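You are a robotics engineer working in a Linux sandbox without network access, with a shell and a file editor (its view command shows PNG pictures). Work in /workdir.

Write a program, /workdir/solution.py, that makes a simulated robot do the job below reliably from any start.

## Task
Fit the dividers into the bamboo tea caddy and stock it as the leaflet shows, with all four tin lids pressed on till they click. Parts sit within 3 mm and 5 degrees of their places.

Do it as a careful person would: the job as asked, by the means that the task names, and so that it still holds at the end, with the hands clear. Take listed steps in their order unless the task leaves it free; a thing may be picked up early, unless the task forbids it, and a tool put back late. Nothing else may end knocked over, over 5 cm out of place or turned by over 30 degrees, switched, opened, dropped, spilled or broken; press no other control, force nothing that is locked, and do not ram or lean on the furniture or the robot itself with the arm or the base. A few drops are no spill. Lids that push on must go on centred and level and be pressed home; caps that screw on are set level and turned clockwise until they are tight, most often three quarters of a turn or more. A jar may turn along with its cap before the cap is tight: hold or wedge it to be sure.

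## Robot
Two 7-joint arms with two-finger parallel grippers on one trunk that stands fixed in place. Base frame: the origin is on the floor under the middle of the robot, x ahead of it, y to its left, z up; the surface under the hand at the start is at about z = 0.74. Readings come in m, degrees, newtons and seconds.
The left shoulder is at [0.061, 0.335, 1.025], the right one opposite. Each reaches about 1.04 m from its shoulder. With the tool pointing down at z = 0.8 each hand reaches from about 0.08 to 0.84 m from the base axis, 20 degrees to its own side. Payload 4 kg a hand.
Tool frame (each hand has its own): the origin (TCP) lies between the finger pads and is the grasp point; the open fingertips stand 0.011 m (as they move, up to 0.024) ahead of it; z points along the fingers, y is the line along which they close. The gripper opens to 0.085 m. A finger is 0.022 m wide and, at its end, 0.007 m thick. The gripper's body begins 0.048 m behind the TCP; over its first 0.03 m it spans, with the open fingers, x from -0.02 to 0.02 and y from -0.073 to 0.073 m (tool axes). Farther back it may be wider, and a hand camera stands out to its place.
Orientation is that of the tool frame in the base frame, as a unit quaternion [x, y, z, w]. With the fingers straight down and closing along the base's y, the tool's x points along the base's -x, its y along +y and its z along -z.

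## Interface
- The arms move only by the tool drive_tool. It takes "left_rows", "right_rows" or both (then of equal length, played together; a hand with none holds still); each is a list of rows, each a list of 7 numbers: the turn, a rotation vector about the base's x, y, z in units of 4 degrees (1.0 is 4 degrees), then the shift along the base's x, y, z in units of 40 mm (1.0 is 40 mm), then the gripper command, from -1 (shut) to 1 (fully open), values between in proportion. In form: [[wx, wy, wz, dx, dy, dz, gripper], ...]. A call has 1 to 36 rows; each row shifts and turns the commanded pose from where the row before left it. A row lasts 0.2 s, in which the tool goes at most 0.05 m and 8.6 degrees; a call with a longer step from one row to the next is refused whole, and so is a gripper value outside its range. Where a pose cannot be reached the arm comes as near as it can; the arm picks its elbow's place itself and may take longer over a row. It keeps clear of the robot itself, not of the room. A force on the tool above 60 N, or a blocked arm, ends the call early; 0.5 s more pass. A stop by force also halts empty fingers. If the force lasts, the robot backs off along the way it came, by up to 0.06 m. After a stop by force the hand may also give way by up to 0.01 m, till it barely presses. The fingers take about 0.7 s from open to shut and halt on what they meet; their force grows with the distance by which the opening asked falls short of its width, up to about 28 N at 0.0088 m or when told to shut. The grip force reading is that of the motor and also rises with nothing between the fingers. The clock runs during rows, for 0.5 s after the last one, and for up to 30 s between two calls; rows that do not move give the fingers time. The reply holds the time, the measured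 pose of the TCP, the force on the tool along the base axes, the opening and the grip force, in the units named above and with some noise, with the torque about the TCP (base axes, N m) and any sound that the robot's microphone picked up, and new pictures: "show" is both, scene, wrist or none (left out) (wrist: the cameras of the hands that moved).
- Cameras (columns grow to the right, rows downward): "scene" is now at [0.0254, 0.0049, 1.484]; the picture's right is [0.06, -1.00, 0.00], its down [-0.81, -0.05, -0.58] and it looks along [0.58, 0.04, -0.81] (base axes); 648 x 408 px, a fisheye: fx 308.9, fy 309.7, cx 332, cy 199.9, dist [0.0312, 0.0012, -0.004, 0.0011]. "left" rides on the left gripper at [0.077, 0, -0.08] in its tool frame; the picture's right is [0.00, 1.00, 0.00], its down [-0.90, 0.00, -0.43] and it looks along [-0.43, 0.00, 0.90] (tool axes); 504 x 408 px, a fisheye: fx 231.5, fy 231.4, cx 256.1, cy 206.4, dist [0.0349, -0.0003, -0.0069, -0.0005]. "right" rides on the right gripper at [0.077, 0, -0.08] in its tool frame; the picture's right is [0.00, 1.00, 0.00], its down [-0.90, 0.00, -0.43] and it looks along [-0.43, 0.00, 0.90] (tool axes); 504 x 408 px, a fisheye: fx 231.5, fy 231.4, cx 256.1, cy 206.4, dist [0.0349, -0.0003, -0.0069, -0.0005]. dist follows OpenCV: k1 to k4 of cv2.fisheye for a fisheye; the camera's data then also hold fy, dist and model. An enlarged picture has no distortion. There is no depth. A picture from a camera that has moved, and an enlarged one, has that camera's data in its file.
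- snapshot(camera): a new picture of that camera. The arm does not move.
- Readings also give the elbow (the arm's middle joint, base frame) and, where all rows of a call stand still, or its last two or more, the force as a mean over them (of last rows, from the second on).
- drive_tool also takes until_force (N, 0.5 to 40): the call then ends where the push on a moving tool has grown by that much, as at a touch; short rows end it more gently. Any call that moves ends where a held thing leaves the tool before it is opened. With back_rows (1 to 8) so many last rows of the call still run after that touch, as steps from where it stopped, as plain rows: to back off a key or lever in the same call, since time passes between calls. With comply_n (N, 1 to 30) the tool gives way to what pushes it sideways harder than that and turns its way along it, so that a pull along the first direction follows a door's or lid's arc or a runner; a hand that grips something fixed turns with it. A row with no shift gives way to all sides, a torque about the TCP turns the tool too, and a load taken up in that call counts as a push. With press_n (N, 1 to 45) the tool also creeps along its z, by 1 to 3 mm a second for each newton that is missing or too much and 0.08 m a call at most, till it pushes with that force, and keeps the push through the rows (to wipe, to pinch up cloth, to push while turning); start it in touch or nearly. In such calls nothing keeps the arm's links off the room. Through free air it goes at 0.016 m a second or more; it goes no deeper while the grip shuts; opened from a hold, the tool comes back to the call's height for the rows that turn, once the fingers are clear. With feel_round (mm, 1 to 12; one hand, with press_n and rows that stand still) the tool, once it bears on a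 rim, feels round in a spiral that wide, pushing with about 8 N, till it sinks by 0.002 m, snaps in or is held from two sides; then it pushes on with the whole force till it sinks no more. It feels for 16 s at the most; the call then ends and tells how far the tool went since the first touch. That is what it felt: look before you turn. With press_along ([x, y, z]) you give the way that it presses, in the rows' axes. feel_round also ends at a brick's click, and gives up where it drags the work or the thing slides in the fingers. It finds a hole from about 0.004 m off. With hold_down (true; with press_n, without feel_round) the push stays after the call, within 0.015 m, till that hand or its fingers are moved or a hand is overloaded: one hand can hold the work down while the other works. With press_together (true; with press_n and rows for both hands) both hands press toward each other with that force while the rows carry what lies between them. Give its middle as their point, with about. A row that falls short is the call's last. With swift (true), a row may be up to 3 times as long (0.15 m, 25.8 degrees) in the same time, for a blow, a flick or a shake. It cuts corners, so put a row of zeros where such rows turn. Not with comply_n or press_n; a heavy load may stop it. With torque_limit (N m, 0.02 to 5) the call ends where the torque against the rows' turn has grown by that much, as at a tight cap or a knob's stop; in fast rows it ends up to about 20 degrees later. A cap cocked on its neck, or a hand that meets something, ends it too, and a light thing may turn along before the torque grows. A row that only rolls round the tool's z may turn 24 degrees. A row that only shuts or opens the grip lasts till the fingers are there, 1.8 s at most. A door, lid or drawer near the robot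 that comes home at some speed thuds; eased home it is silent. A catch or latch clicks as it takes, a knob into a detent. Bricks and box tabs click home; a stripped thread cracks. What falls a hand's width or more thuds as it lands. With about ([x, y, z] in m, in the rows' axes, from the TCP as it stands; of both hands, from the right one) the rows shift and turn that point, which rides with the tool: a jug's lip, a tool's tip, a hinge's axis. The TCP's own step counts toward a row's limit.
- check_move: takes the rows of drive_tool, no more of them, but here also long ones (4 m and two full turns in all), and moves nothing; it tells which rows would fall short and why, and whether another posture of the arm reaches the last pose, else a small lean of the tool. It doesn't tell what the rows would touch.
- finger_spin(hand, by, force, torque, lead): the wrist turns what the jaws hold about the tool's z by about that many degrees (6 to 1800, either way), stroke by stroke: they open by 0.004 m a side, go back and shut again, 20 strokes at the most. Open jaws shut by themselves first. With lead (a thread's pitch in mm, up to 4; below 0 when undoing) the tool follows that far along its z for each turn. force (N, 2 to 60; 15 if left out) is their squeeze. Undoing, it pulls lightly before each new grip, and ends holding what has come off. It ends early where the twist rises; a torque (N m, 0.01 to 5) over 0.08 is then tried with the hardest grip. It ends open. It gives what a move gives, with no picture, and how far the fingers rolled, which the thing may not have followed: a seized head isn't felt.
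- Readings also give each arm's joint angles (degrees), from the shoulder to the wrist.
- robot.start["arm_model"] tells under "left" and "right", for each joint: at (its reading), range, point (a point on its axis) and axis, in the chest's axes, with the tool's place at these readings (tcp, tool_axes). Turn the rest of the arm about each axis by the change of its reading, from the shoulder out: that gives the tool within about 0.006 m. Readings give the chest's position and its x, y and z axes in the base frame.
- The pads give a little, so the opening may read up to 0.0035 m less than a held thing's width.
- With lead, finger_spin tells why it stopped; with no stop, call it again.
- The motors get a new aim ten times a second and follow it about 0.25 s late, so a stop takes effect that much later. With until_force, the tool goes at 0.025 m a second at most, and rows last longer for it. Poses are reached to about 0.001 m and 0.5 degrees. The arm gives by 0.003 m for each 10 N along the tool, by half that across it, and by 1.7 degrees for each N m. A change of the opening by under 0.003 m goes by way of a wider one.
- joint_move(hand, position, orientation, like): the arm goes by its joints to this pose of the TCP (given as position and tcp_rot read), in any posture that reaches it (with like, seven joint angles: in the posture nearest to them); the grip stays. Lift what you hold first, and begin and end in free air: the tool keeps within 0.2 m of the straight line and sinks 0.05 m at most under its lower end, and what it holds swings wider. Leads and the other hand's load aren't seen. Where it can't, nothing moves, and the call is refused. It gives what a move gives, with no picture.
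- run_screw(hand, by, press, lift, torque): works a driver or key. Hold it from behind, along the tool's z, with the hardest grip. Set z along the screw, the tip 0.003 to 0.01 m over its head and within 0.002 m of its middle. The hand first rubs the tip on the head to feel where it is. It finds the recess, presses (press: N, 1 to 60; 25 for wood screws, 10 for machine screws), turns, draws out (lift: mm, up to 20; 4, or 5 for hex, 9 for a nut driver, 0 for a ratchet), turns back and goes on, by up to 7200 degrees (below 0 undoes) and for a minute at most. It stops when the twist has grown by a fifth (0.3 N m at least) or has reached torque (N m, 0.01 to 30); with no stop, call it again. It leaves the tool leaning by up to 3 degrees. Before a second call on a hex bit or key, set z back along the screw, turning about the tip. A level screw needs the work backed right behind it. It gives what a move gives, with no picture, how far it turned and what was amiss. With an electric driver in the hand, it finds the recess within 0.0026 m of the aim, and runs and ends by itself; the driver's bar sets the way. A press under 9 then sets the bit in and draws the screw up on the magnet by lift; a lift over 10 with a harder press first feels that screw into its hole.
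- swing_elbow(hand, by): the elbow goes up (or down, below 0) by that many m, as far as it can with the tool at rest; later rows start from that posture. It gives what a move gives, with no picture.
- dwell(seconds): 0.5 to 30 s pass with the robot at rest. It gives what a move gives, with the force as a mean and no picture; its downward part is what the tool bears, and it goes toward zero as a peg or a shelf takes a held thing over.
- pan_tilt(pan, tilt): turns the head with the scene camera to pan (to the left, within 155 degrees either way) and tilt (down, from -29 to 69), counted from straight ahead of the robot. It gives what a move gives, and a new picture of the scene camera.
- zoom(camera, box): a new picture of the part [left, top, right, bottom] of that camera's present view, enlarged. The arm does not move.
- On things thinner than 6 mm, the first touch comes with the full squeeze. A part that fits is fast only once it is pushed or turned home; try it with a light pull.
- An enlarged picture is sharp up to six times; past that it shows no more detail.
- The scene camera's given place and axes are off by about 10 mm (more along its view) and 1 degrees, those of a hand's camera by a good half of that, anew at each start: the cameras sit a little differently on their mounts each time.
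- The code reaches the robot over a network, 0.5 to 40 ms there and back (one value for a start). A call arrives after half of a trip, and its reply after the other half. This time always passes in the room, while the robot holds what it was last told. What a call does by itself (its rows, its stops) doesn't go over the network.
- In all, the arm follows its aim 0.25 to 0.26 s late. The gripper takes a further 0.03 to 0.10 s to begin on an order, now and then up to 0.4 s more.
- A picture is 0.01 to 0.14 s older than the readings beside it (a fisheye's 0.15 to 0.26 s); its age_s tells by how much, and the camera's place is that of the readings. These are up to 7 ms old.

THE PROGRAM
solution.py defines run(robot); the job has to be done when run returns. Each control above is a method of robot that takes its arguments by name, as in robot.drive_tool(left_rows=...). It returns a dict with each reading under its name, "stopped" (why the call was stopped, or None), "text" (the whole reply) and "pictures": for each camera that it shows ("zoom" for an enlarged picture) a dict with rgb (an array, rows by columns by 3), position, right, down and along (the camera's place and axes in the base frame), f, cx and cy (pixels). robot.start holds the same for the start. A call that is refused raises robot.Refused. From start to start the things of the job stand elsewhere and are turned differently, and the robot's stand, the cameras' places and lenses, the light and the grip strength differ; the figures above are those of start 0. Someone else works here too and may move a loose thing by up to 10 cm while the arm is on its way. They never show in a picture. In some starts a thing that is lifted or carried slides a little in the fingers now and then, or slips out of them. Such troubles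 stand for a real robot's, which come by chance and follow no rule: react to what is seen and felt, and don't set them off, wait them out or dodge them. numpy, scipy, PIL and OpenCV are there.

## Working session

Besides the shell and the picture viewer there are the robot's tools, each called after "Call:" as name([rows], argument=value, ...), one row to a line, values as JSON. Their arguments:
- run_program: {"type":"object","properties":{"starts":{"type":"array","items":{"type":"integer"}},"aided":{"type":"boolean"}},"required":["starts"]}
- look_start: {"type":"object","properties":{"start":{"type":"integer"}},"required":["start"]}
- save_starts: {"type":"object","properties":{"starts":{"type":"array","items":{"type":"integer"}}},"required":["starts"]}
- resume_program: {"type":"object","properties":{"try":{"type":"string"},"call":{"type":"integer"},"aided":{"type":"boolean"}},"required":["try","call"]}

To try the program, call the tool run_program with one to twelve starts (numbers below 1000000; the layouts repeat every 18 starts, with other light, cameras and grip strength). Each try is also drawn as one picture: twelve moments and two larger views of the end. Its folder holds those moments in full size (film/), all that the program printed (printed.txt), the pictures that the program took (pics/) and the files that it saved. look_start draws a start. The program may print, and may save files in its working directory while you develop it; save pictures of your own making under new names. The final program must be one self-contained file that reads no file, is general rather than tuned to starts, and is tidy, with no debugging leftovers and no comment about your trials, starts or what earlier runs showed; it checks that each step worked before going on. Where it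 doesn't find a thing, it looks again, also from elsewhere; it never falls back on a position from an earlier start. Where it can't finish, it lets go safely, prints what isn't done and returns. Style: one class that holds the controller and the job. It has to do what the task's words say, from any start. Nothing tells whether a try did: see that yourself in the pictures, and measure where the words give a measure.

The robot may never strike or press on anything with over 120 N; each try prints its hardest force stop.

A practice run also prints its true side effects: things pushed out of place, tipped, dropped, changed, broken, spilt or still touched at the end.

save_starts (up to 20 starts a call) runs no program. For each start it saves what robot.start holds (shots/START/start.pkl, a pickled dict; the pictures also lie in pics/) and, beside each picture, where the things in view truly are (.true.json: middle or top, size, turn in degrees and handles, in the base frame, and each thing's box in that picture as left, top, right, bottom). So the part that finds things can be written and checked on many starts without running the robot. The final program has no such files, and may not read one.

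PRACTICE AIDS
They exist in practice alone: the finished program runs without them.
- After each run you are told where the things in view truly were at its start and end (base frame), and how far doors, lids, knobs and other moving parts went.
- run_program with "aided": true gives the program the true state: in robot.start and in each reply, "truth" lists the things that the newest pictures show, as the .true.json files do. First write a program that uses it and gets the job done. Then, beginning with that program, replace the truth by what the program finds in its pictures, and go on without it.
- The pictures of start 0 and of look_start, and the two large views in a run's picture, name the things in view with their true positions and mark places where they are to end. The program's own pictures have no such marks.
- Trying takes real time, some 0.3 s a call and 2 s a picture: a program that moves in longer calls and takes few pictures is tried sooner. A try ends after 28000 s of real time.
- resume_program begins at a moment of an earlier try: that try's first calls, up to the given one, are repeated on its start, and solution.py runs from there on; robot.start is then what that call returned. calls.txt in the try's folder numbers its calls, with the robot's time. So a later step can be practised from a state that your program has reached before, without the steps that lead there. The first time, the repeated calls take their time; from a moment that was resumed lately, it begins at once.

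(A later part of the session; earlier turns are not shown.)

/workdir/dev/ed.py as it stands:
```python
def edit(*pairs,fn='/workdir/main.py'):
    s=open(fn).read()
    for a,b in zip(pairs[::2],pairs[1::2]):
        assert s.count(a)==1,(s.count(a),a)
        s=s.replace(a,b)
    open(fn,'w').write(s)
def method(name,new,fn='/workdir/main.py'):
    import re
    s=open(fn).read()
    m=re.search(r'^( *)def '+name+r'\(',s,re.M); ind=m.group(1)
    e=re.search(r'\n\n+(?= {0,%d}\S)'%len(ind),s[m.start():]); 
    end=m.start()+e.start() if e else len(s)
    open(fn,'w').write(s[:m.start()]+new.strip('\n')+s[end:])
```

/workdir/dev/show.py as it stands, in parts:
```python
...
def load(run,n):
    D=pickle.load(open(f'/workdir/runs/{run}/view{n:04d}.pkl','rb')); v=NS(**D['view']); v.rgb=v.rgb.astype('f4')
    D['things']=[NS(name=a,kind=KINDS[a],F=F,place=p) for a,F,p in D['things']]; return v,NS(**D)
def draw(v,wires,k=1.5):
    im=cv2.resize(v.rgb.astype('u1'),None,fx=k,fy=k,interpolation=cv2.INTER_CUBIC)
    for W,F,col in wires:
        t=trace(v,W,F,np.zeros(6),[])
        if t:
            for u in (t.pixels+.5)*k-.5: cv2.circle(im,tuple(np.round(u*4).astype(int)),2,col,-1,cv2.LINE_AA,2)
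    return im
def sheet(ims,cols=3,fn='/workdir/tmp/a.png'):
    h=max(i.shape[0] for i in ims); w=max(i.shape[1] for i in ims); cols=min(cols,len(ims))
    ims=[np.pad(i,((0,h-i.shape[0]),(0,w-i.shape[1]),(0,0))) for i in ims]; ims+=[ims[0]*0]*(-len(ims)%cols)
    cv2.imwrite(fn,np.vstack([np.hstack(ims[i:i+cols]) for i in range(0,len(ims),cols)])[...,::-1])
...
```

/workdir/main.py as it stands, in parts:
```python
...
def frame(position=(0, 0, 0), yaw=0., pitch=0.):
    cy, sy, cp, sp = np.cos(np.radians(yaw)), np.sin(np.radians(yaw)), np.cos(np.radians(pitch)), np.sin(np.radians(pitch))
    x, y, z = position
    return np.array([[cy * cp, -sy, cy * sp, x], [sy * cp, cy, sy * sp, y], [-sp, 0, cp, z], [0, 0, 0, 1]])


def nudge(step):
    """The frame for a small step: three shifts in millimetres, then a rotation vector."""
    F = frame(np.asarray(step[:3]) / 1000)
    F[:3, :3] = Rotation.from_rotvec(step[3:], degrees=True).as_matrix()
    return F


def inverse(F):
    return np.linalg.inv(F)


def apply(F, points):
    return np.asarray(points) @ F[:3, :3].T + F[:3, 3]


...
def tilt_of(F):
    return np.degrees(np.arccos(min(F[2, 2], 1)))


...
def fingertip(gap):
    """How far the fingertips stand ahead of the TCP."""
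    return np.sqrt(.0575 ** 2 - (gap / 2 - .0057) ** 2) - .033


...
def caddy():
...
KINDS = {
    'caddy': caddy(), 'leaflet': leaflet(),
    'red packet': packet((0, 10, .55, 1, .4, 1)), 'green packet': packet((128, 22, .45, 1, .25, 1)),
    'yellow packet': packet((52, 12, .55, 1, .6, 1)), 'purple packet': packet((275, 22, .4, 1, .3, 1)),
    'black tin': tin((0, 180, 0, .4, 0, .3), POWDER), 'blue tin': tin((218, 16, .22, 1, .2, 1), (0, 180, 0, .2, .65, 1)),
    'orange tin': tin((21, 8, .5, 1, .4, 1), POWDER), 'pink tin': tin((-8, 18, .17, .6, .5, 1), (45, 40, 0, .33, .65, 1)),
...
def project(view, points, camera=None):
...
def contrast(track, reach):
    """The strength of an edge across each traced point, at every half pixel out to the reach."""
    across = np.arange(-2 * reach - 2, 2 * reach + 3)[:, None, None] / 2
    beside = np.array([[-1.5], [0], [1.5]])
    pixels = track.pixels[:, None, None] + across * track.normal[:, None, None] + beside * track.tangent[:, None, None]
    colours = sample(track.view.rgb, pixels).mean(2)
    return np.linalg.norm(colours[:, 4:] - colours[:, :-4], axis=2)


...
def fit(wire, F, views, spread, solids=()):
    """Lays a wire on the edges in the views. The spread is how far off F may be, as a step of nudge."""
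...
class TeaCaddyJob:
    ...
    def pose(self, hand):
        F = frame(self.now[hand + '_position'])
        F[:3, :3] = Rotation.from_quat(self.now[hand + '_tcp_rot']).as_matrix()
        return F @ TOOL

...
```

```bash
cd /workdir; cut -c1-260 runs/014_start5/dev.txt | grep -v "fit caddy" | sed 's/ j \[.*//' | head -150
```

```text
== black tin #0 t=335.2 real 0 cpu 0
  pick black tin right cost 1.8 room 0.02 from [ 0.385 -0.138  0.806 30.     0.   ] (0.0) to [ 0.398 -0.039  0.814 -1.379  0.   ] (1.8)
    look #3 right land [-0.8 -0.0 0.0 | -0.0 0.4 0.1]
      fit black tin q=0.46 n=166 d=[0.6 0.7 0.1 | 0.0 0.0 0.0]
  picked 0.0568 22.9 [-0.3, 1.2, -0.5]
    look #11 right land [-0.1 0.6 0.0 | 0.0 0.3 0.1]
    look #12 left land [0.8 0.0 0.4 | 0.2 -0.1 0.3]
      fit black tin q=0.44 n=197 d=[-1.3 -0.8 1.5 | 0.0 4.3 0.1]
      fit black tin q=0.41 n=196 d=[-1.5 -0.8 2.9 | 0.0 7.5 0.2]
    held [-0.5 -0.8 -66.3 | 0.0 4.0 0.1] TRUE-err [ 1.1 -0.9 -0.1] yaw 0.0 tilt 0 caddy TRUE-err [ 0.2 -0.3 -0.7] yaw -0.5 tilt 0
    look #14 right land [-1.0 0.6 0.7 | 0.1 0.3 0.2]
    look #15 left land [0.8 0.0 0.4 | 0.2 -0.1 0.3]
      fit black tin q=0.40 n=248 d=[-0.9 0.2 -0.3 | -0.0 0.2 -0.1]
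      fit black tin q=0.40 n=248 d=[-1.0 0.2 -0.4 | -0.0 0.3 -0.1]
    held [-1.4 -0.6 -66.6 | 0.0 4.2 0.0] TRUE-err [-0.2 -0.2  0.6] yaw 0.0 tilt 4 caddy TRUE-err [-0.2 -0.3 -0.2] yaw -0.5 tilt 0
     #18 t=371.4 drive_tool {'until_force': 4} ([0.3944, -0.0373, 0.8161], [0.4, -0.2, -1.3], 0.0568) stopped in row 8 (right hand): touch {'stopped in row 8 (right hand)': "the force on the tool changed by as much as was asked; the commanded pose now lies on 
    look #22 right land [0.5 -0.3 0.1 | 0.1 0.1 0.0]
      fit black tin q=0.51 n=146 d=[1.6 0.5 2.0 | 0.0 0.4 -0.0]
  seated True [1.6 0.5 2.0 | 0.0 0.4 -0.0] TRUE-err [ 0.5 -0.9  1.3] yaw 0.0 tilt 0
== blue tin #22 t=376.5 real 31 cpu 1
  pick blue tin right cost 1.8 room 0.02 from [ 0.676 -0.149  0.806 15.     0.   ] (0.0) to [ 0.467 -0.04   0.814 -1.532  0.   ] (1.8)
    look #25 right land [-0.2 0.9 -0.4 | -0.2 0.4 0.0]
      fit blue tin q=0.71 n=167 d=[-0.9 1.0 0.0 | 0.0 0.0 0.0]
  picked 0.0568 23.0 [0.8, 0.2, -1.4]
    look #33 right land [1.0 0.3 0.4 | -0.1 0.4 0.1]
    look #34 left land [0.4 -0.4 -0.5 | 0.4 -0.2 0.4]
      fit blue tin q=0.54 n=200 d=[-0.6 -0.4 0.5 | 0.0 0.9 0.1]
      fit blue tin q=0.54 n=200 d=[-0.6 -0.4 0.5 | 0.0 0.9 0.1]
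    held [-1.3 -0.4 -66.1 | 0.0 0.5 0.1] TRUE-err [-0.5 -0.3  0.4] yaw 0.0 tilt 0 caddy TRUE-err [-0.2  0.1 -0.9] yaw -0.5 tilt 0
    look #36 right land [0.3 -0.4 0.4 | -0.1 0.2 0.1]
    look #37 left land [0.4 -0.4 -0.5 | 0.4 -0.2 0.4]
      fit blue tin q=0.48 n=254 d=[0.2 0.0 0.1 | -0.0 -0.2 0.0]
      fit blue tin q=0.48 n=254 d=[0.2 0.0 0.1 | -0.0 -0.2 0.0]
    held [-1.1 -0.3 -66.0 | 0.0 0.3 0.1] TRUE-err [-0.8 -0.   0.6] yaw 0.0 tilt 1 caddy TRUE-err [-0.1  0.  -0.2] yaw -0.5 tilt 0
     #40 t=414.0 drive_tool {'until_force': 4} ([0.4686, -0.0393, 0.8142], [0.3, -0.1, 0.2], 0.0568) stopped in row 8 (right hand): touch {'stopped in row 8 (right hand)': "the force on the tool changed by as much as was asked; the commanded pose now lies on t
    look #44 right land [0.5 1.0 -0.0 | -0.2 0.5 0.3]
      fit blue tin q=0.82 n=144 d=[0.8 0.3 0.3 | -0.0 0.1 -0.1]
  seated True [0.8 0.3 0.3 | -0.0 0.1 -0.1] TRUE-err [-0.5 -0.7 -0.4] yaw 0.0 tilt 0
== orange tin #44 t=419.3 real 63 cpu 2
  pick orange tin right cost 1.8 room 0.02 from [ 0.573 -0.14   0.806 30.     0.   ] (0.0) to [ 0.536 -0.042  0.814 13.489  0.   ] (1.8)
    look #47 right land [-0.9 1.0 -0.1 | -0.0 0.3 -0.1]
      fit orange tin q=0.68 n=167 d=[-0.3 0.4 0.0 | 0.0 0.0 0.0]
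  picked 0.0568 23.2 [0.5, 0.2, -1.4]
    look #55 right land [0.1 0.8 0.3 | 0.0 0.2 0.2]
    look #56 left land [0.9 0.1 -0.2 | 0.4 -0.1 0.4]
      fit orange tin q=0.55 n=200 d=[-0.5 -0.2 0.7 | 0.0 1.0 0.3]
      fit orange tin q=0.55 n=200 d=[-0.5 -0.2 0.7 | 0.0 1.0 0.3]
    held [0.2 -0.2 -66.5 | 0.0 0.7 0.3] TRUE-err [-0.5 -0.3  0.5] yaw 0.0 tilt 0 caddy TRUE-err [-0.2  0.1 -0.9] yaw -0.6 tilt 0
    look #58 right land [-0.5 0.0 0.1 | 0.0 0.4 -0.0]
    look #59 left land [0.9 0.3 -0.1 | 0.4 -0.1 0.4]
      fit orange tin q=0.50 n=251 d=[0.1 0.2 -0.5 | 0.0 -0.5 -0.1]
      fit orange tin q=0.50 n=251 d=[0.1 0.2 -0.6 | 0.0 -0.5 -0.1]
    held [0.3 0.0 -67.1 | 0.0 0.2 0.2] TRUE-err [-1.2 -0.4 -0.4] yaw 0.0 tilt 1 caddy TRUE-err [-0.3  0.3 -0.3] yaw -0.5 tilt 0
     #62 t=454.1 drive_tool {'until_force': 4} ([0.5359, -0.0408, 0.8149], [0.7, -0.3, -0.1], 0.0568) stopped in row 9 (right hand): touch {'stopped in row 9 (right hand)': "the force on the tool changed by as much as was asked; the commanded pose now lies on 
    look #66 right land [-0.2 0.1 0.0 | 0.0 0.3 0.0]
      fit orange tin q=0.83 n=144 d=[0.6 0.5 0.3 | 0.0 0.3 0.0]
  seated True [0.5 0.6 0.3 | 15.0 0.3 0.0] TRUE-err [-0.5 -0.7 -0.5] yaw 0.0 tilt 0
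== pink tin #66 t=459.3 real 93 cpu 2
  pick pink tin right cost 1.8 room 0.02 from [  0.408  -0.388   0.81  -15.      0.   ] (0.0) to [ 0.605 -0.043  0.814 13.485  0.   ] (1.8)
    look #69 right land [-0.6 -0.7 0.2 | -0.1 0.2 0.2]
      fit pink tin q=0.57 n=167 d=[0.1 -0.1 0.3 | 0.0 0.0 0.0]
  picked 0.0569 23.0 [0.7, 0.1, -1.3]
    look #77 right land [0.3 -1.1 0.3 | -0.1 0.4 0.0]
    look #78 left land [0.8 -0.2 0.5 | 0.4 -0.2 0.3]
      fit pink tin q=0.54 n=200 d=[-0.5 -0.0 -0.2 | 0.0 0.6 0.2]
      fit pink tin q=0.54 n=200 d=[-0.5 -0.0 -0.2 | 0.0 0.6 0.2]
    held [-0.7 -0.0 -66.5 | 0.0 0.5 0.2] TRUE-err [-0.9 -0.6 -0.5] yaw 0.0 tilt 0 caddy TRUE-err [-0.2  0.6 -0.9] yaw -0.5 tilt 0
    look #80 right land [0.7 -0.3 0.5 | 0.0 0.3 0.0]
    look #81 left land [0.8 -0.2 0.6 | 0.4 -0.2 0.3]
      fit pink tin q=0.50 n=252 d=[-0.3 -0.3 0.2 | 0.0 -0.1 -0.1]
      fit pink tin q=0.50 n=250 d=[-0.3 -0.4 -0.1 | 0.0 -0.2 -0.1]
    held [-1.0 -0.4 -66.6 | 0.0 0.3 0.1] TRUE-err [-0.9 -0.3 -0.5] yaw 0.0 tilt 1 caddy TRUE-err [-0.3  0.3 -0.7] yaw -0.5 tilt 0
     #84 t=497.4 drive_tool {'until_force': 4} ([0.606, -0.0424, 0.814], [0.5, -0.2, 0.5], 0.0569) stopped in row 9 (right hand): touch {'stopped in row 9 (right hand)': "the force on the tool changed by as much as was asked; the commanded pose now lies on the
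    look #88 right land [0.3 -0.3 -0.1 | -0.1 0.1 -0.0]
      fit pink tin q=0.80 n=144 d=[1.0 0.3 0.4 | -0.0 0.2 -0.0]
  seated True [0.9 0.6 0.4 | 15.0 0.2 -0.0] TRUE-err [-0.4 -0.6 -0.4] yaw 0.0 tilt 0
== lid #88 t=502.8 real 129 cpu 3
  pick lid right cost 1.6 room 0.02 from [ 0.408 -0.236  0.781 15.     0.   ] (0.0) to [ 0.398 -0.038  0.839 -1.552  0.   ] (1.6)
    look #91 right land [0.8 -0.3 -0.5 | -0.1 0.4 0.3]
      fit lid q=0.60 n=72 d=[-0.4 -1.1 -1.8 | 0.0 0.0 0.0]
  picked 0.0176 22.4 [-0.1, -0.7, -1.5]
    look #99 right land [-0.3 -0.1 -0.4 | -0.3 0.2 0.1]
    look #100 left land [0.6 -0.8 0.3 | 0.2 -0.2 0.4]
      fit lid q=0.62 n=98 d=[0.5 -0.3 0.2 | -0.0 1.4 -0.1]
      fit lid q=0.61 n=98 d=[0.4 -0.3 0.1 | -0.0 1.6 -0.1]
    held [0.4 -0.3 -32.7 | -0.0 1.1 -0.1] TRUE-err [-1.   0.1  1.7] yaw 0.0 tilt 0 caddy TRUE-err [-0.  -0.2 -0.7] yaw -0.5 tilt 0
    look #102 right land [-0.1 0.2 0.8 | -0.3 0.4 0.2]
    look #103 left land [0.6 -0.8 0.3 | 0.2 -0.2 0.4]
      fit lid q=0.62 n=93 d=[-0.8 -0.4 -0.7 | -0.0 0.5 -0.1]
      fit lid q=0.62 n=93 d=[-0.9 -0.4 -0.8 | -0.0 0.7 -0.1]
    held [-0.5 -0.7 -33.5 | -0.0 1.9 -0.1] TRUE-err [-0.9 -0.4  1.7] yaw 0.0 tilt 1 caddy TRUE-err [-0.2 -0.4 -0.4] yaw -0.5 tilt 0
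     #106 t=538.2 drive_tool {'until_force': 4} ([0.3978, -0.038, 0.8397], [-0.9, 0.8, 0.3], 0.0176) stopped in row 9 (right hand): touch {'stopped in row 9 (right hand)': "the force on the tool changed by as much as was asked; the commanded pose now lies on t
     #107 t=540.9 drive_tool {'until_force': 30} ([0.3983, -0.037, 0.8373], [-3.2, -2.8, 24.1], 0.0176)  {'heard': 'snap'}
    look #111 right land [0.4 -0.2 -0.4 | 0.1 0.2 0.3]
      fit lid q=0.75 n=12 d=[-1.6 0.4 -0.0 | -0.0 -0.0 0.0]
  seated True [-1.6 0.4 -0.0 | -0.0 -0.0 0.0] TRUE-err [-2.5  0.2  2.1] yaw 0.0 tilt 0
== lid #111 t=546.4 real 173 cpu 4
  pick lid right cost 1.0 room 0.02 from [ 0.353  0.17   0.775 60.     0.   ] (0.0) to [ 0.467 -0.04   0.84  43.541  0.   ] (1.0)
    look #114 right land [0.4 0.7 -0.2 | -0.1 0.2 0.1]
      fit lid q=0.70 n=72 d=[-0.8 -0.5 -0.9 | 0.0 0.0 0.0]
  picked 0.018 23.4 [0.1, 0.8, 0.0]
    look #122 right land [-0.9 0.2 1.1 | 0.1 0.3 -0.1]
    look #123 left land [-0.9 -0.6 1.0 | -0.0 -0.2 0.3]
      fit lid q=0.55 n=101 d=[-0.0 -0.1 -0.2 | -0.0 2.4 -0.1]
      fit lid q=0.55 n=102 d=[-0.2 -0.1 -0.4 | -0.0 2.9 -0.1]
    held [-0.2 -0.1 -32.5 | -0.0 2.2 -0.1] TRUE-err [67.6 -2.3 81.2] yaw 0.0 tilt 0 caddy TRUE-err [-0.1 -1.1 -0.5] yaw -0.6 tilt 0
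    look #125 right land [0.1 -0.9 -0.6 | -0.1 0.4 0.4]
    look #126 left land [-1.0 -0.5 1.0 | 0.1 -0.2 0.4]
      fit lid q=0.61 n=96 d=[-0.5 -0.3 0.6 | -0.0 -1.5 0.0]
      fit lid q=0.61 n=96 d=[-0.5 -0.3 0.7 | -0.0 -1.6 0.0]
    held [-0.7 -0.3 -31.9 | 0.0 0.7 -0.1] TRUE-err [68.1 -3.3 22. ] yaw 0.0 tilt 0 caddy TRUE-err [-0.3 -1.4 -0.3] yaw -0.6 tilt 0
     #129 t=581.9 drive_tool {'until_force': 4} ([0.4671, -0.04, 0.8387], [0.8, 0.0, 1.4], 0.018) stopped in row 8 (right hand): touch {'stopped in row 8 (right hand)': "the force on the tool changed by as much as was asked; the commanded pose now lies on the 
     #130 t=584.6 drive_tool {'until_force': 30} ([0.468, -0.0395, 0.837], [-3.7, -4.2, 23.7], 0.018)  {'heard': 'snap'}
    look #134 right land [-0.8 -0.6 0.9 | -0.1 0.2 0.2]
      fit lid q=0.82 n=72 d=[0.3 0.2 -1.3 | -0.0 -0.0 0.1]
  seated True [0.1 0.4 -1.3 | 45.0 -0.0 0.1] TRUE-err [67.8 -1.6  0.9] yaw 0.0 tilt 0
== lid #134 t=590.8 real 206 cpu 5
  pick lid right cost 1.0 room 0.02 from [  0.603  -0.489   0.776 -15.      0.   ] (0.0) to [ 0.536 -0.042  0.84  13.465  0.   ] (1.0)
    look #137 right land [1.0 -0.2 -0.7 | -0.2 0.4 0.2]
      fit lid q=0.66 n=72 d=[-0.5 -0.1 -1.8 | 0.0 0.0 0.0]
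  picked 0.018 23.0 [0.4, -0.7, -0.1]
    look #145 right land [1.0 0.8 -0.6 | -0.2 0.0 0.4]
    look #146 left land [-1.0 0.1 1.0 | -0.1 -0.3 0.4]
      fit lid q=0.58 n=96 d=[-0.3 -0.6 -1.2 | 0.0 0.4 0.0]
      fit lid q=0.67 n=94 d=[-0.7 -0.3 -0.8 | 0.0 -1.1 -0.1]
    held [-0.5 -0.3 -34.1 | 0.0 -1.4 -0.1] TRUE-err [-1.9 -1.   1.5] yaw 0.0 tilt 1 caddy TRUE-err [-0.  -1.  -0.7] yaw -0.5 tilt 0
    look #148 right land [0.2 0.9 -0.6 | -0.2 0.3 0.2]
    look #149 left land [-1.0 0.3 1.0 | -0.1 -0.3 0.4]
      fit lid q=0.57 n=96 d=[0.5 -0.4 -0.9 | -0.0 1.7 -0.0]
      fit lid q=0.56 n=96 d=[0.4 -0.4 -1.2 | -0.0 2.8 -0.0]
    held [0.0 -0.7 -35.1 | -0.0 0.3 -0.1] TRUE-err [-1.3 -0.8  1.3] yaw 0.0 tilt 2 caddy TRUE-err [ 0.1 -0.9 -0.1] yaw -0.6 tilt 0
     #152 t=628.2 drive_tool {'until_force': 4} ([0.536, -0.0409, 0.8415], [-0.1, 0.7, 0.9], 0.018) stopped in row 10 (right hand): touch {'stopped in row 10 (right hand)': "the force on the tool changed by as much as was asked; the commanded pose now lies on 
     #153 t=630.9 drive_tool {'until_force': 30} ([0.5369, -0.0404, 0.8372], [-3.9, -2.6, 17.2], 0.018)  {'heard': 'snap'}
    look #157 right land [-0.3 0.5 -0.4 | -0.2 0.3 0.3]
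      fit lid q=0.86 n=70 d=[0.1 0.7 -1.2 | -0.0 -0.0 -0.0]
  seated True [-0.1 0.7 -1.2 | 15.0 -0.0 -0.0] TRUE-err [-1.3 -0.8  0.7] yaw 0.0 tilt 0
== lid #157 t=636.5 real 240 cpu 6
  pick lid right cost 1.0 room 0.02 from [ 0.444  0.135  0.775 45.     0.   ] (0.0) to [ 0.605 -0.043  0.839 28.457  0.   ] (1.0)
    look #160 right land [-0.6 -0.3 -0.6 | -0.1 0.3 0.0]
      fit lid q=0.80 n=72 d=[-1.0 -0.3 -0.0 | 0.0 0.0 0.0]
  RECOVER RuntimeError('the fingers missed the lid')
  pick lid right cost 1.0 room 0.02 from [ 0.443  0.135  0.775 45.     0.   ] (0.0) to [ 0.605 -0.043  0.839 28.457  0.   ] (1.0)
    look #167 right land [0.3 -0.3 0.3 | -0.1 0.2 -0.0]
      search lid 0.21 [452.1 108.7 742.2 | 0.0 0.0 0.0]
      search lid 0.21 [452.1 108.7 742.2 | 0.0 0.0 0.0]
      fit lid q=0.05 n=72 d=[0.9 -0.3 0.0 | 0.0 0.0 0.0]
  RECOVER RuntimeError('the fingers missed the lid')
  pick lid right cost 1.0 room 0.02 from [ 0.443  0.135  0.775 45.     0.   ] (0.0) to [ 0.605 -0.043  0.839 28.457  0.   ] (1.0)
    look #174 right land [0.5 0.4 0.1 | -0.1 0.3 -0.1]
      search lid 0.23 [452.9 110.4 742.3 | 0.0 0.0 0.0]
```

```bash
cd /workdir && python dev/show.py 014_start5 160,167,12,102,103,111 1.3
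```

```text
(no output)
```

View /workdir/tmp/a.png

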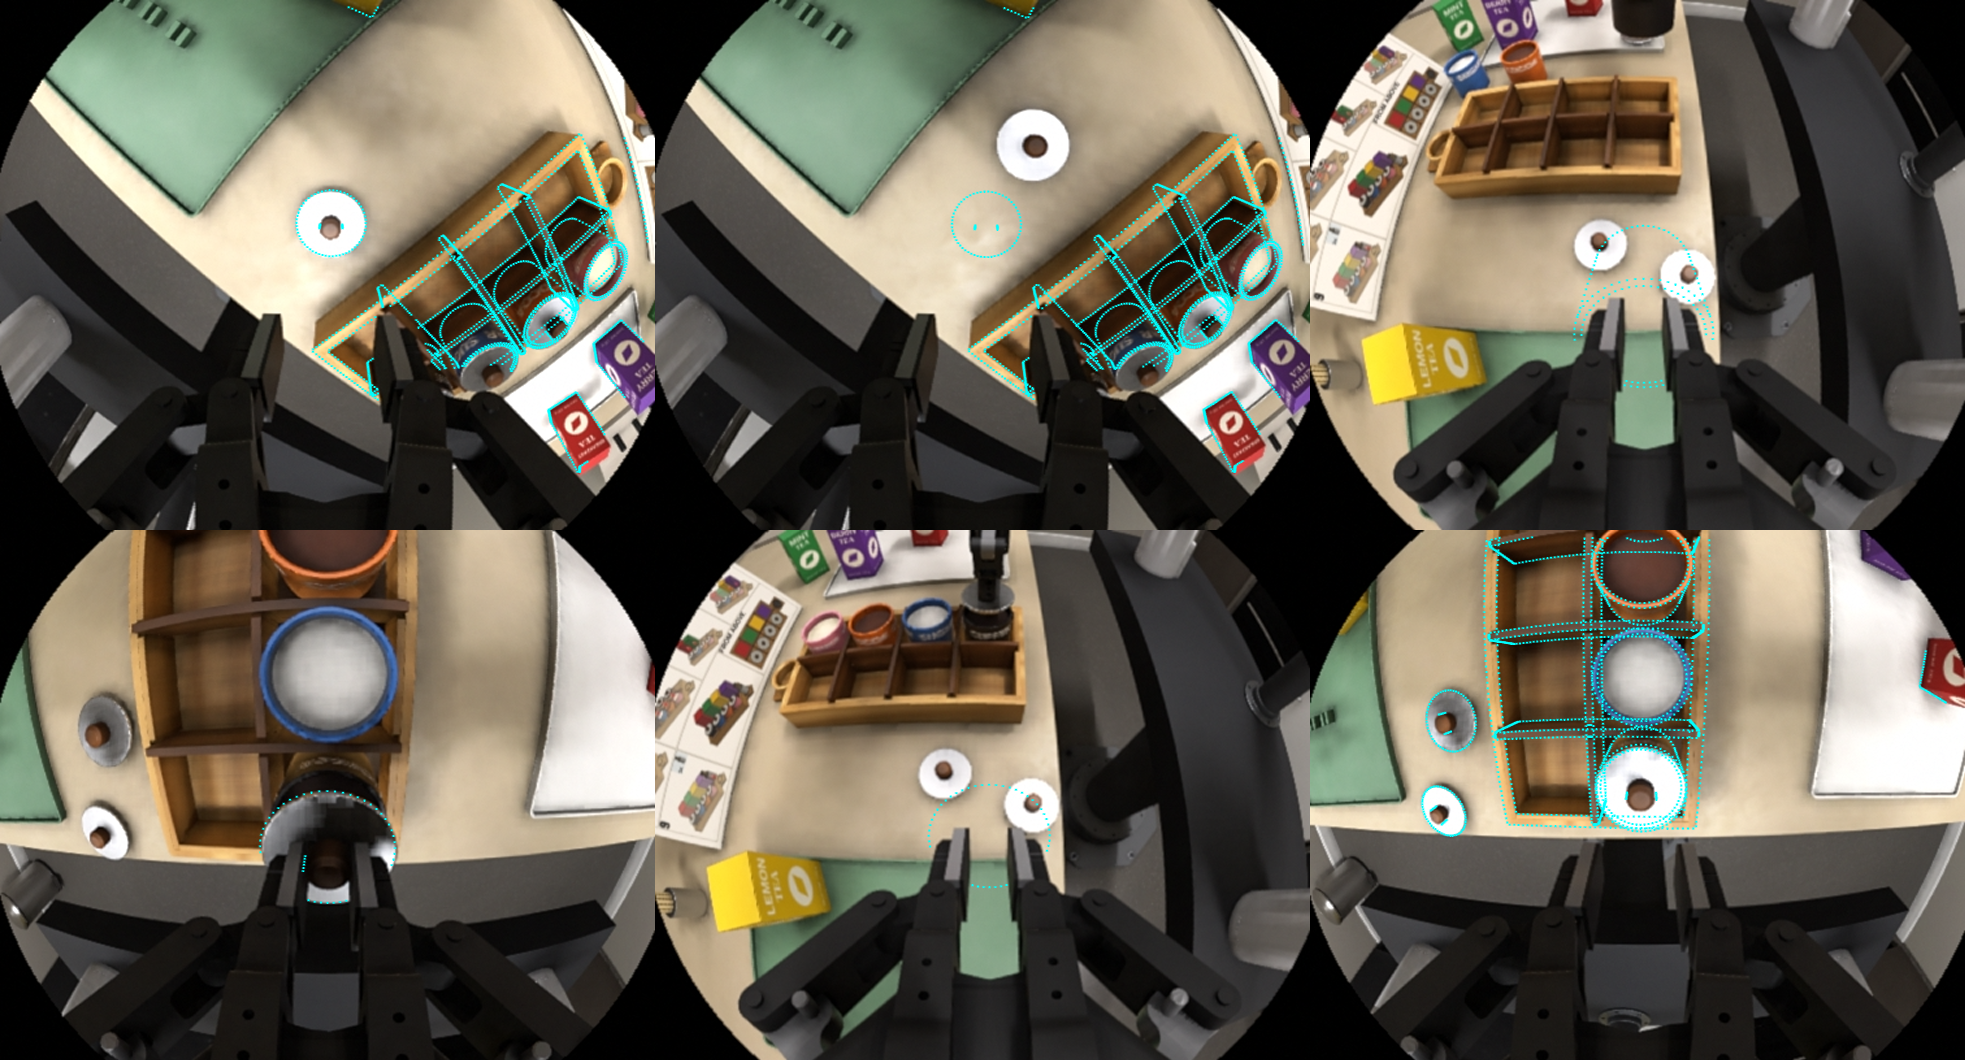

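```bash
cd /workdir && cat > tmp/v.py <<'EOF'
import sys; sys.path.insert(0,'/workdir/dev')
from show import *
ims=[]
for n,box in ((11,(170,160,340,330)),(14,(170,160,340,330)),(15,(200,0,370,170))):
    v,D=load('014_start5',n); k=4
    v.rgb=255*(v.rgb/255)**.5
    im=draw(v,[],k); ims.append(im[box[1]*k:box[3]*k,box[0]*k:box[2]*k])
sheet(ims)
EOF
python tmp/v.py
```

```text
(no output)
```

View /workdir/tmp/a.png

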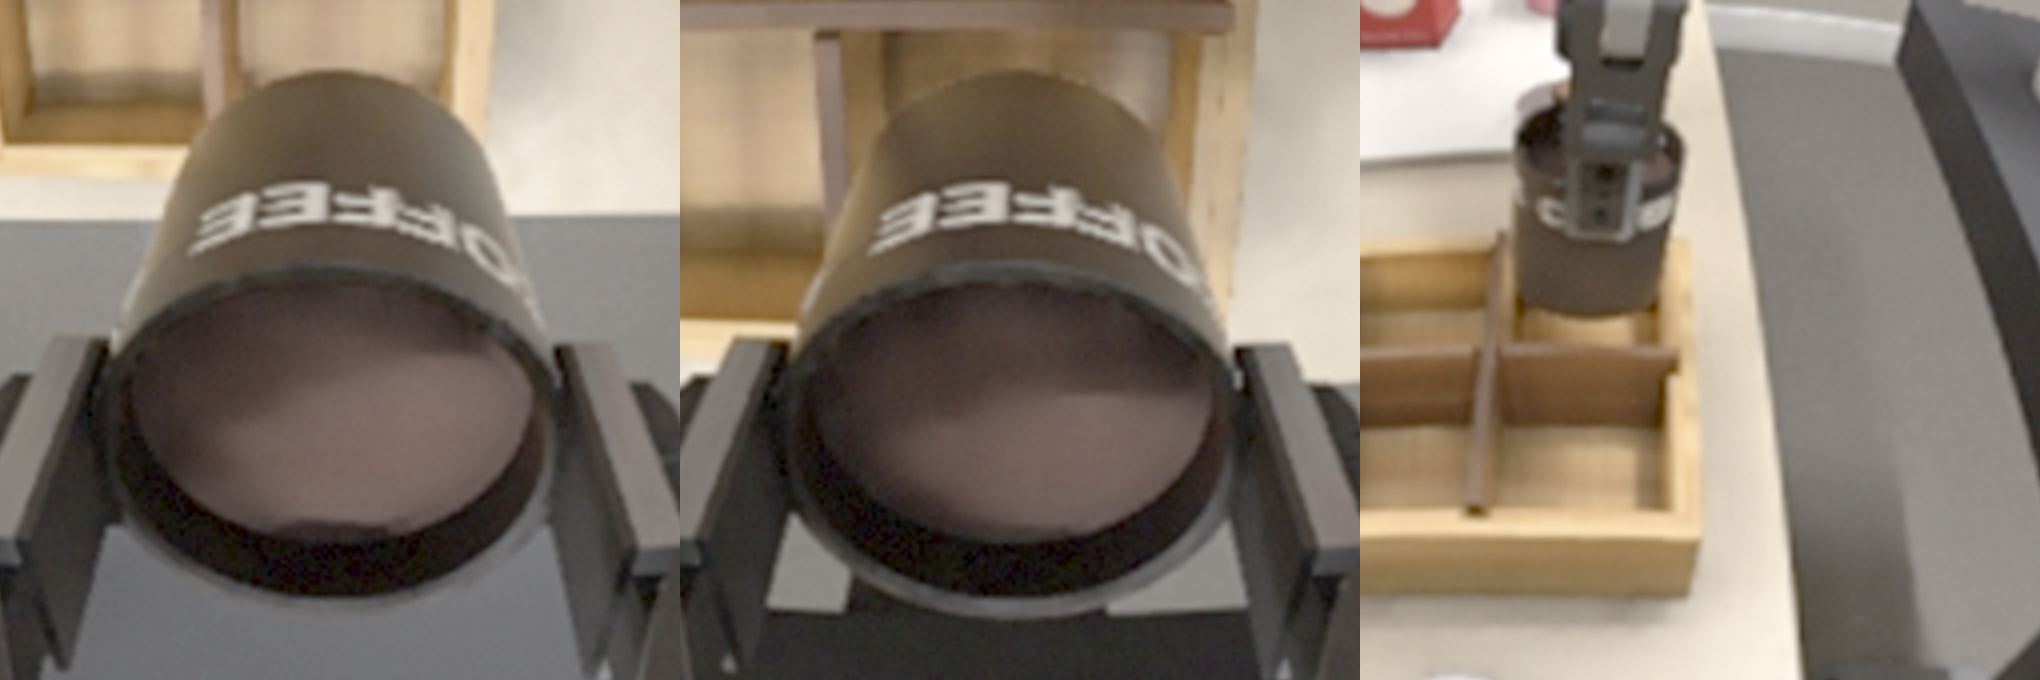

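```bash
cd /workdir && cat > dev/thold2.py <<'EOF'
"""offline test of inspect: own+side pairs, perturbed starts; prints the spread of results"""
import sys,glob,pickle,time; sys.path.insert(0,'/workdir/dev')
from show import *
import main as M
np.set_printoptions(suppress=True,linewidth=200,precision=1)
def pairs(run):
    ns=[int(f[-8:-4]) for f in sorted(glob.glob(f'/workdir/runs/{run}/view*.pkl'))]
    for n in ns:
        if n+1 in ns:
            v,D=load(run,n)
            if D.held:
                w,E=load(run,n+1)
                if w.camera!=v.camera: yield n,v,D,w,E
def prep(v,D,w,E):
    w.fingers=w.fingers+v.fingers; caddy=E.things[0]
    sol=[(t.F,s) for t in E.things[1:] for s in t.kind.solids]
    w.F=caddy.F@inverse(fit(caddy.kind.wire,caddy.F,[w],[1.5,1.5,.7,.1,.1,.5],sol).F)@w.F
    return KINDS[D.held[0]]
def st(F): return np.r_[F[:3,3]*1e3,np.degrees(np.arcsin(F[0,2]))]
if __name__=='__main__':
    rnd=np.random.default_rng(1)
    for run in sys.argv[1:]:
        for n,v,D,w,E in pairs(run):
            kind=prep(v,D,w,E); H=D.held[1]; H=frame([H[0,3]*(kind.family=='divider'),0,-(kind.height-kind.depth+fingertip(kind.width))])
            out=[]
            for k in range(6):
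                P=nudge([rnd.uniform(-4,4),0,rnd.uniform(-2,8),0,rnd.uniform(-8,8),0]) if k else np.eye(4)
                F=D.pose@P@H
                fits=[fit(kind.wire,F,[v,w],[r,.4,r,.3,r,.4*bool(kind.turn)]) for r in (2,8)]
                b=max(fits,key=lambda f:f.quality); G=inverse(D.pose)@b.F
                out.append('%5.1f %5.1f %5.1f q%.2f'%(*(st(G)-st(H))[[0,2,3]],b.quality))
            print(run[4:],n,D.held[0][:6],' | '.join(out))
EOF
python dev/thold2.py 014_start5
cp main.py tmp/main_before_norm.py
cat > tmp/e.py <<'EOF'
import sys; sys.path.insert(0,'dev')
from ed import *
edit("""    return np.linalg.norm(colours[:, 4:] - colours[:, :-4], axis=2)
""","""    ahead, behind = colours[:, 4:], colours[:, :-4]
    light = gaussian_filter1d(np.maximum(ahead, behind).max(2), 2, axis=1)
    return np.linalg.norm(ahead - behind, axis=2) * (170 / (light + 12)) ** .7
""")
EOF
python tmp/e.py; echo; python dev/thold2.py 014_start5
```

```text
start5 11 black   -0.5   0.5   4.0 q0.45 |  -0.7   1.2   6.0 q0.42 |  -0.4   0.5   4.0 q0.45 |  -0.5   0.5   4.0 q0.45 |  -0.5   0.4   3.7 q0.40 |  -0.2   0.4   3.2 q0.39
start5 14 black   -1.4   0.1   4.1 q0.40 |  -1.4   0.2   4.3 q0.41 |  -1.6   0.2   4.4 q0.41 |  -1.5   0.2   4.3 q0.41 |  -1.2   0.3   4.0 q0.41 |  -1.5   0.2   4.3 q0.41
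start5 33 blue t  -1.3   0.7   0.5 q0.53 |  -1.4   0.6   0.5 q0.54 |  -1.3   0.6   0.5 q0.54 |  -1.3   0.7   0.5 q0.53 |  -1.3   0.6   0.5 q0.54 |  -1.3   0.6   0.5 q0.54
start5 36 blue t  -1.1   0.7   0.2 q0.50 |  -1.2   0.8   0.4 q0.50 |  -1.1   0.7   0.2 q0.51 |  -1.1   0.7   0.3 q0.50 |  -1.1   0.7   0.3 q0.50 |  -0.9   1.0   0.1 q0.51
start5 55 orange   0.2   0.3   0.7 q0.53 |   0.2   0.3   0.7 q0.53 |   0.2   0.3   0.7 q0.53 |   0.2   0.3   0.7 q0.54 |   0.2   0.3   0.7 q0.53 |   0.2   0.3   0.7 q0.53
start5 58 orange   0.3  -0.2   0.2 q0.50 |  -0.0   0.4   2.8 q0.43 |   0.3  -0.1   0.3 q0.50 |   0.3   0.1   0.4 q0.50 |   0.2  -0.4   0.3 q0.51 |   0.3  -0.1   0.3 q0.50
start5 77 pink t  -0.7   0.3   0.5 q0.53 |  -0.7   0.2   0.5 q0.53 |  -0.8   0.2   0.5 q0.53 |  -0.8   0.2   0.5 q0.53 |  -0.7   0.3   0.5 q0.53 |  -0.8   0.2   0.5 q0.53
start5 80 pink t  -1.0   0.1   0.3 q0.52 |  -1.0   0.2   0.3 q0.52 |  -1.0  -0.0   0.2 q0.52 |  -1.2   0.1   0.4 q0.52 |  -1.0   0.0   0.3 q0.52 |  -1.0   0.4   0.3 q0.51
start5 99 lid   0.2  -0.0   1.5 q0.62 |   0.1  -0.1   1.7 q0.61 |   0.3   0.1   1.1 q0.61 |   0.2   0.1   1.5 q0.61 |   0.1   0.0   1.5 q0.61 |   0.2   0.1   1.6 q0.61
start5 102 lid  -0.6  -0.7   2.0 q0.57 |  -0.6  -0.7   2.0 q0.57 |  -0.6  -0.6   1.8 q0.57 |  -0.6  -0.7   1.9 q0.57 |  -0.6  -0.7   1.9 q0.57 |  -0.6  -0.6   1.8 q0.57
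start5 122 lid  -0.4   0.3   2.6 q0.56 |  -0.4   0.1   2.7 q0.56 |  -0.5   0.0   3.0 q0.56 |  -0.0   1.3   0.2 q0.57 |  -0.4   0.2   2.7 q0.56 |   0.0   0.9   2.0 q0.57
start5 125 lid  -0.7   1.1   0.6 q0.62 |  -0.6   1.1   0.5 q0.62 |  -0.7   1.1   0.6 q0.62 |  -0.5   1.4   0.1 q0.62 |  -0.7   1.1   0.5 q0.62 |  -0.7   1.1   0.5 q0.62
start5 145 lid  -0.6  -1.3  -1.4 q0.67 |  -0.4  -1.3  -1.3 q0.61 |  -0.2  -1.7  -0.0 q0.56 |  -0.3  -1.9   0.9 q0.56 |  -0.3  -1.9   0.7 q0.56 |  -0.4  -1.7  -0.4 q0.58
start5 148 lid  -0.2  -2.7   1.5 q0.56 |  -0.2  -2.7   1.4 q0.56 |  -0.4  -2.4   1.1 q0.57 |  -0.4  -1.5  -0.3 q0.61 |  -0.2  -2.7   1.5 q0.56 |  -0.3  -2.0  -0.6 q0.60

start5 11 black   -0.7   0.2   4.1 q0.47 |  -0.7  -0.3   3.0 q0.43 |  -0.6   0.3   3.9 q0.46 |  -0.8   0.2   4.1 q0.47 |  -0.8   1.6   7.2 q0.45 |  -0.8  -0.2   3.4 q0.43
start5 14 black   -1.5  -0.2   3.5 q0.46 |  -1.1  -1.2   0.5 q0.44 |  -1.5  -0.2   3.6 q0.46 |  -1.5  -0.2   3.6 q0.46 |  -1.3  -0.1   3.4 q0.45 |  -1.9  -0.1   4.4 q0.44
start5 33 blue t  -1.4   0.6   0.6 q0.55 |  -1.5   0.6   0.6 q0.55 |  -1.4   0.6   0.6 q0.55 |  -1.4   0.7   0.6 q0.55 |  -1.4   0.6   0.6 q0.55 |  -1.6   0.6   0.7 q0.56
start5 36 blue t  -1.1   0.7   0.3 q0.53 |  -1.2   0.8   0.3 q0.52 |  -1.2   0.7   0.3 q0.52 |  -1.2   0.7   0.3 q0.52 |  -1.2   0.7   0.4 q0.52 |  -1.0   0.9   0.2 q0.53
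start5 55 orange   0.4   0.5   0.7 q0.55 |   0.4   0.5   0.7 q0.54 |   0.4   0.5   0.6 q0.54 |   0.3   0.5   0.7 q0.55 |   0.4   0.5   0.6 q0.55 |   0.4   0.5   0.7 q0.55
start5 58 orange   0.5  -0.3   0.0 q0.51 |   0.1   0.3   2.8 q0.46 |   0.4   0.2   0.3 q0.52 |   0.4   0.1   0.3 q0.52 |   0.3  -0.4   0.2 q0.51 |   0.6  -0.4  -0.1 q0.51
start5 77 pink t  -0.6   0.4   0.5 q0.54 |  -0.5   0.5   0.4 q0.54 |  -0.6   0.4   0.5 q0.54 |  -0.6   0.4   0.5 q0.54 |  -0.6   0.5   0.5 q0.54 |  -0.6   0.4   0.5 q0.54
start5 80 pink t  -1.0   0.0   0.2 q0.52 |  -0.9   0.1   0.2 q0.52 |  -0.9  -0.1   0.1 q0.51 |  -1.1   0.0   0.3 q0.52 |  -0.9  -0.0   0.2 q0.52 |  -1.0   0.1   0.2 q0.52
start5 99 lid   0.1   0.0   1.8 q0.60 |   0.1   0.0   1.9 q0.60 |   0.1   0.0   1.9 q0.61 |   0.1  -0.1   1.1 q0.61 |   0.1   0.0   1.9 q0.60 |   0.1   0.0   1.9 q0.62
start5 102 lid  -0.7  -0.9   2.6 q0.58 |  -0.8  -1.1   2.9 q0.58 |  -0.6  -0.8   2.5 q0.58 |  -0.7  -0.9   2.6 q0.58 |  -0.7  -0.8   2.5 q0.58 |  -0.7  -0.8   2.6 q0.58
start5 122 lid  -0.1   0.6   2.1 q0.62 |  -0.3   0.4   2.5 q0.62 |  -0.4   0.3   2.7 q0.61 |   0.1   1.4   0.3 q0.62 |  -0.3   0.5   2.5 q0.62 |   0.1   1.0   1.9 q0.63
start5 125 lid  -0.7   1.1   0.7 q0.64 |  -0.7   1.0   0.7 q0.64 |  -0.7   1.1   0.7 q0.64 |  -0.6   1.1   0.6 q0.64 |  -0.6   1.1   0.6 q0.64 |  -0.6   1.1   0.6 q0.64
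start5 145 lid  -0.6  -1.2  -1.4 q0.66 |  -0.1  -2.0   1.7 q0.59 |  -0.1  -2.0   1.7 q0.59 |  -0.1  -1.8   1.4 q0.59 |  -0.2  -1.8   1.3 q0.58 |  -0.3  -1.8   0.9 q0.59
start5 148 lid  -0.2  -2.9   2.1 q0.57 |  -0.2  -2.9   2.1 q0.57 |  -0.3  -2.9   2.2 q0.57 |  -0.3  -2.9   2.2 q0.56 |  -0.2  -2.9   2.1 q0.57 |  -0.1  -1.4  -1.8 q0.57
```

```bash
cd /workdir && cat > tmp/v.py <<'EOF'
import sys; sys.path.insert(0,'/workdir/dev')
from thold2 import *
ims=[]
for n,v,D,w,E in pairs('014_start5'):
    if n not in (14,36,102,125): continue
    kind=prep(v,D,w,E); H=frame([-.001,0,-(kind.height-kind.depth+fingertip(kind.width))]); F=D.pose@H
    r=fit(kind.wire,F,[v,w],[2,.4,2,.3,2,0])
    for u,k,h in ((v,3,85),(w,7,36)):
        c=project(u,apply(F,[[0,0,kind.height*.6]]))[0].astype(int)
        u.rgb=255*(u.rgb/255)**.6
        im=draw(u,[(kind.wire,F,(0,255,0)),(kind.wire,r.F,(255,0,0))],k); im=np.pad(im,((600,600),(600,600),(0,0)))
        ims.append(im[600+(c[1]-h)*k:600+(c[1]+h)*k,600+(c[0]-h)*k:600+(c[0]+h)*k])
sheet(ims,4)
EOF
python tmp/v.py
```

```text
(no output)
```

View /workdir/tmp/a.png

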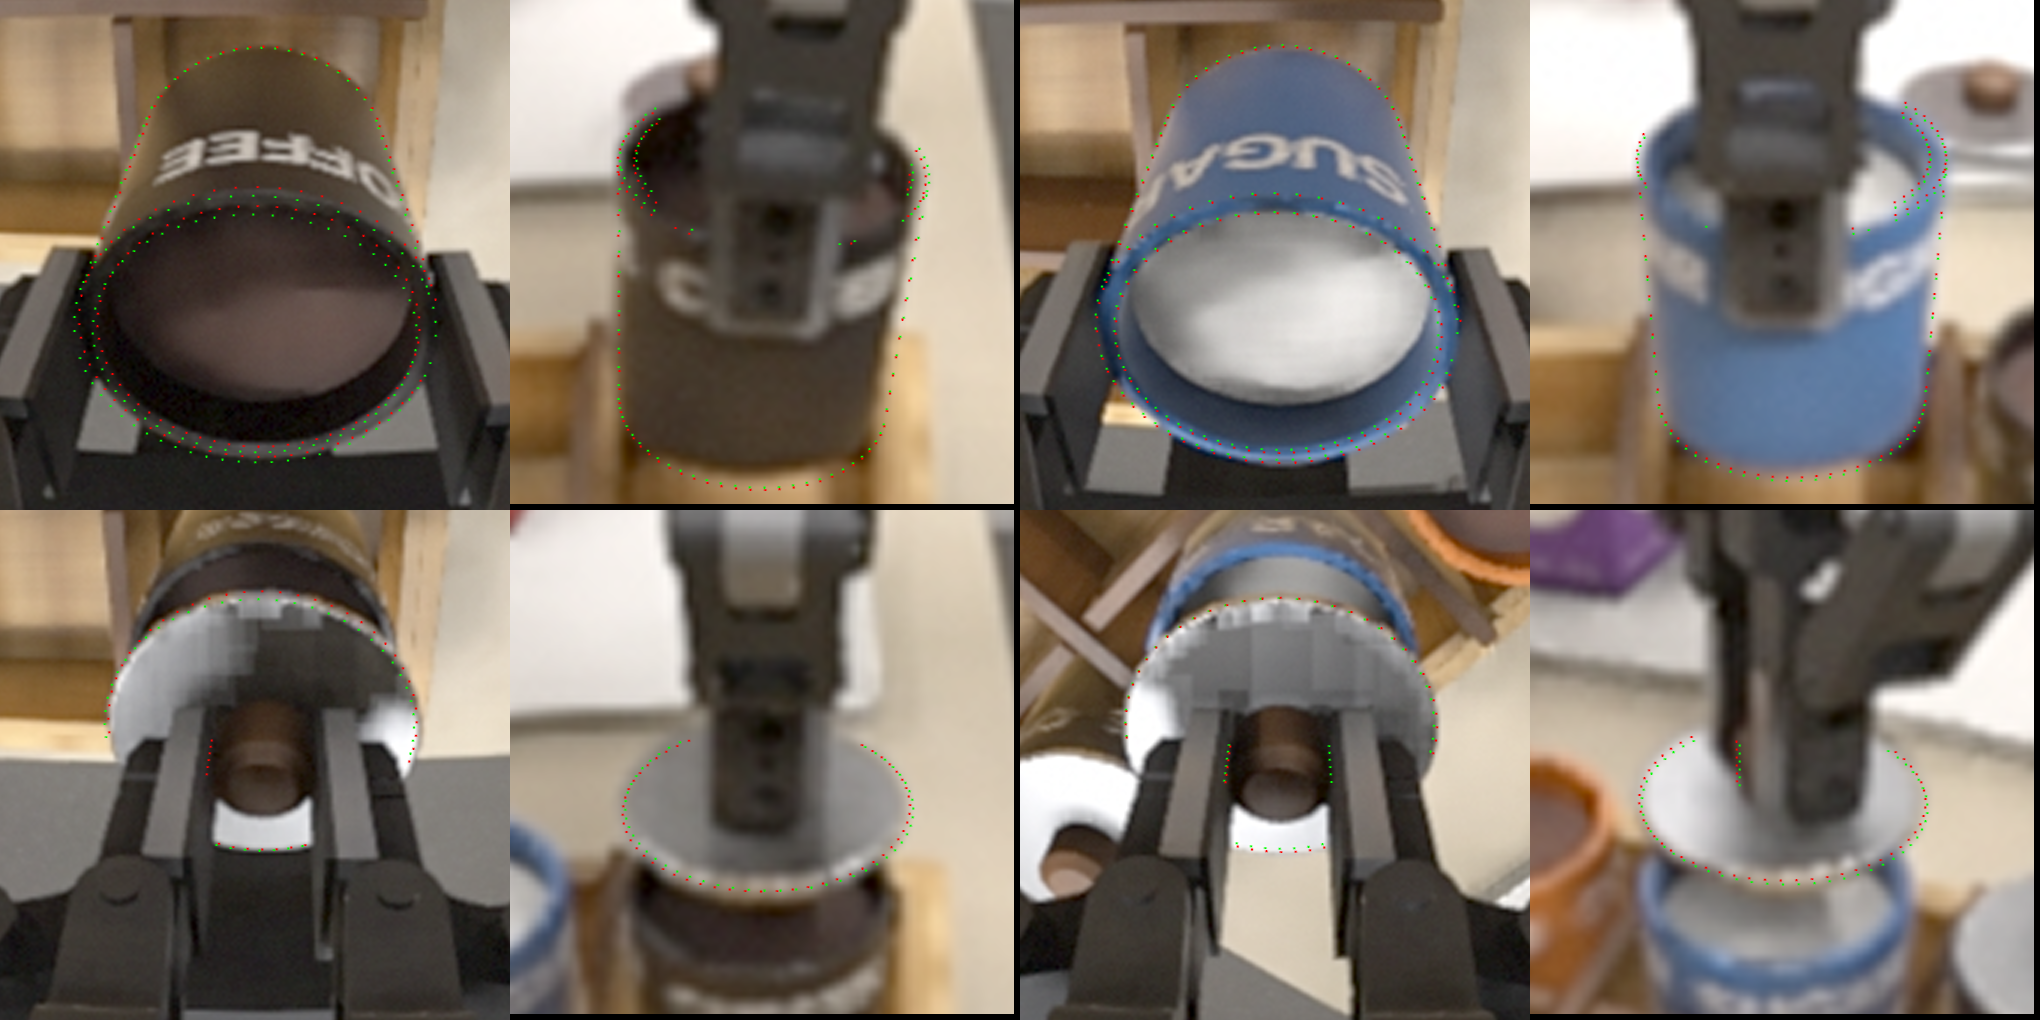

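```bash
cd /workdir && cat > tmp/v.py <<'EOF'
import sys; sys.path.insert(0,'/workdir/dev')
from thold2 import *
np.set_printoptions(precision=2)
for n,v,D,w,E in pairs('014_start5'):
    if n>90: break
    u=[t for t in D.truth if D.held[0].split()[0] in t['name']][0]
    print(n,u,apply(inverse(D.pose),u['centre'])*1e3,tilt_of(D.pose))
EOF
python tmp/v.py
```

```text
11 {'name': 'black coffee tin', 'centre': [0.398, -0.038, 0.917], 'size': [0.057, 0.057, 0.062], 'yaw': -48.0, 'tilt': 0, 'foot_top_z': [0.885, 0.948]} [  0.55   0.04 -35.3 ] 0.5842574673778408
14 {'name': 'black coffee tin', 'centre': [0.396, -0.037, 0.83], 'size': [0.057, 0.057, 0.062], 'yaw': -48.0, 'tilt': 4, 'foot_top_z': [0.797, 0.864]} [  0.99  -0.42 -36.24] 3.67082528398884
33 {'name': 'blue sugar tin', 'centre': [0.468, -0.04, 0.916], 'size': [0.057, 0.057, 0.062], 'yaw': -22.0, 'tilt': 0, 'foot_top_z': [0.885, 0.948]} [ -0.5   -0.09 -35.51] 0.8101800431101619
36 {'name': 'blue sugar tin', 'centre': [0.468, -0.04, 0.83], 'size': [0.057, 0.057, 0.062], 'yaw': -22.0, 'tilt': 1, 'foot_top_z': [0.799, 0.862]} [ -0.13  -0.37 -35.6 ] 0.256205267197371
55 {'name': 'orange cocoa tin', 'centre': [0.536, -0.041, 0.916], 'size': [0.057, 0.057, 0.062], 'yaw': 59.0, 'tilt': 0, 'foot_top_z': [0.885, 0.948]} [  1.2   -0.12 -35.99] 0.472476802756749
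58 {'name': 'orange cocoa tin', 'centre': [0.536, -0.041, 0.83], 'size': [0.057, 0.057, 0.062], 'yaw': 59.0, 'tilt': 1, 'foot_top_z': [0.799, 0.862]} [  1.63  -0.   -35.71] 0.34381868868836774
77 {'name': 'pink whitener tin', 'centre': [0.606, -0.044, 0.916], 'size': [0.057, 0.057, 0.062], 'yaw': 68.0, 'tilt': 0, 'foot_top_z': [0.885, 0.947]} [  0.51   0.23 -35.  ] 0.5730280909006489
80 {'name': 'pink whitener tin', 'centre': [0.606, -0.043, 0.831], 'size': [0.057, 0.057, 0.062], 'yaw': 68.0, 'tilt': 1, 'foot_top_z': [0.8, 0.862]} [  0.08  -0.35 -35.1 ] 0.22921284124014932
```

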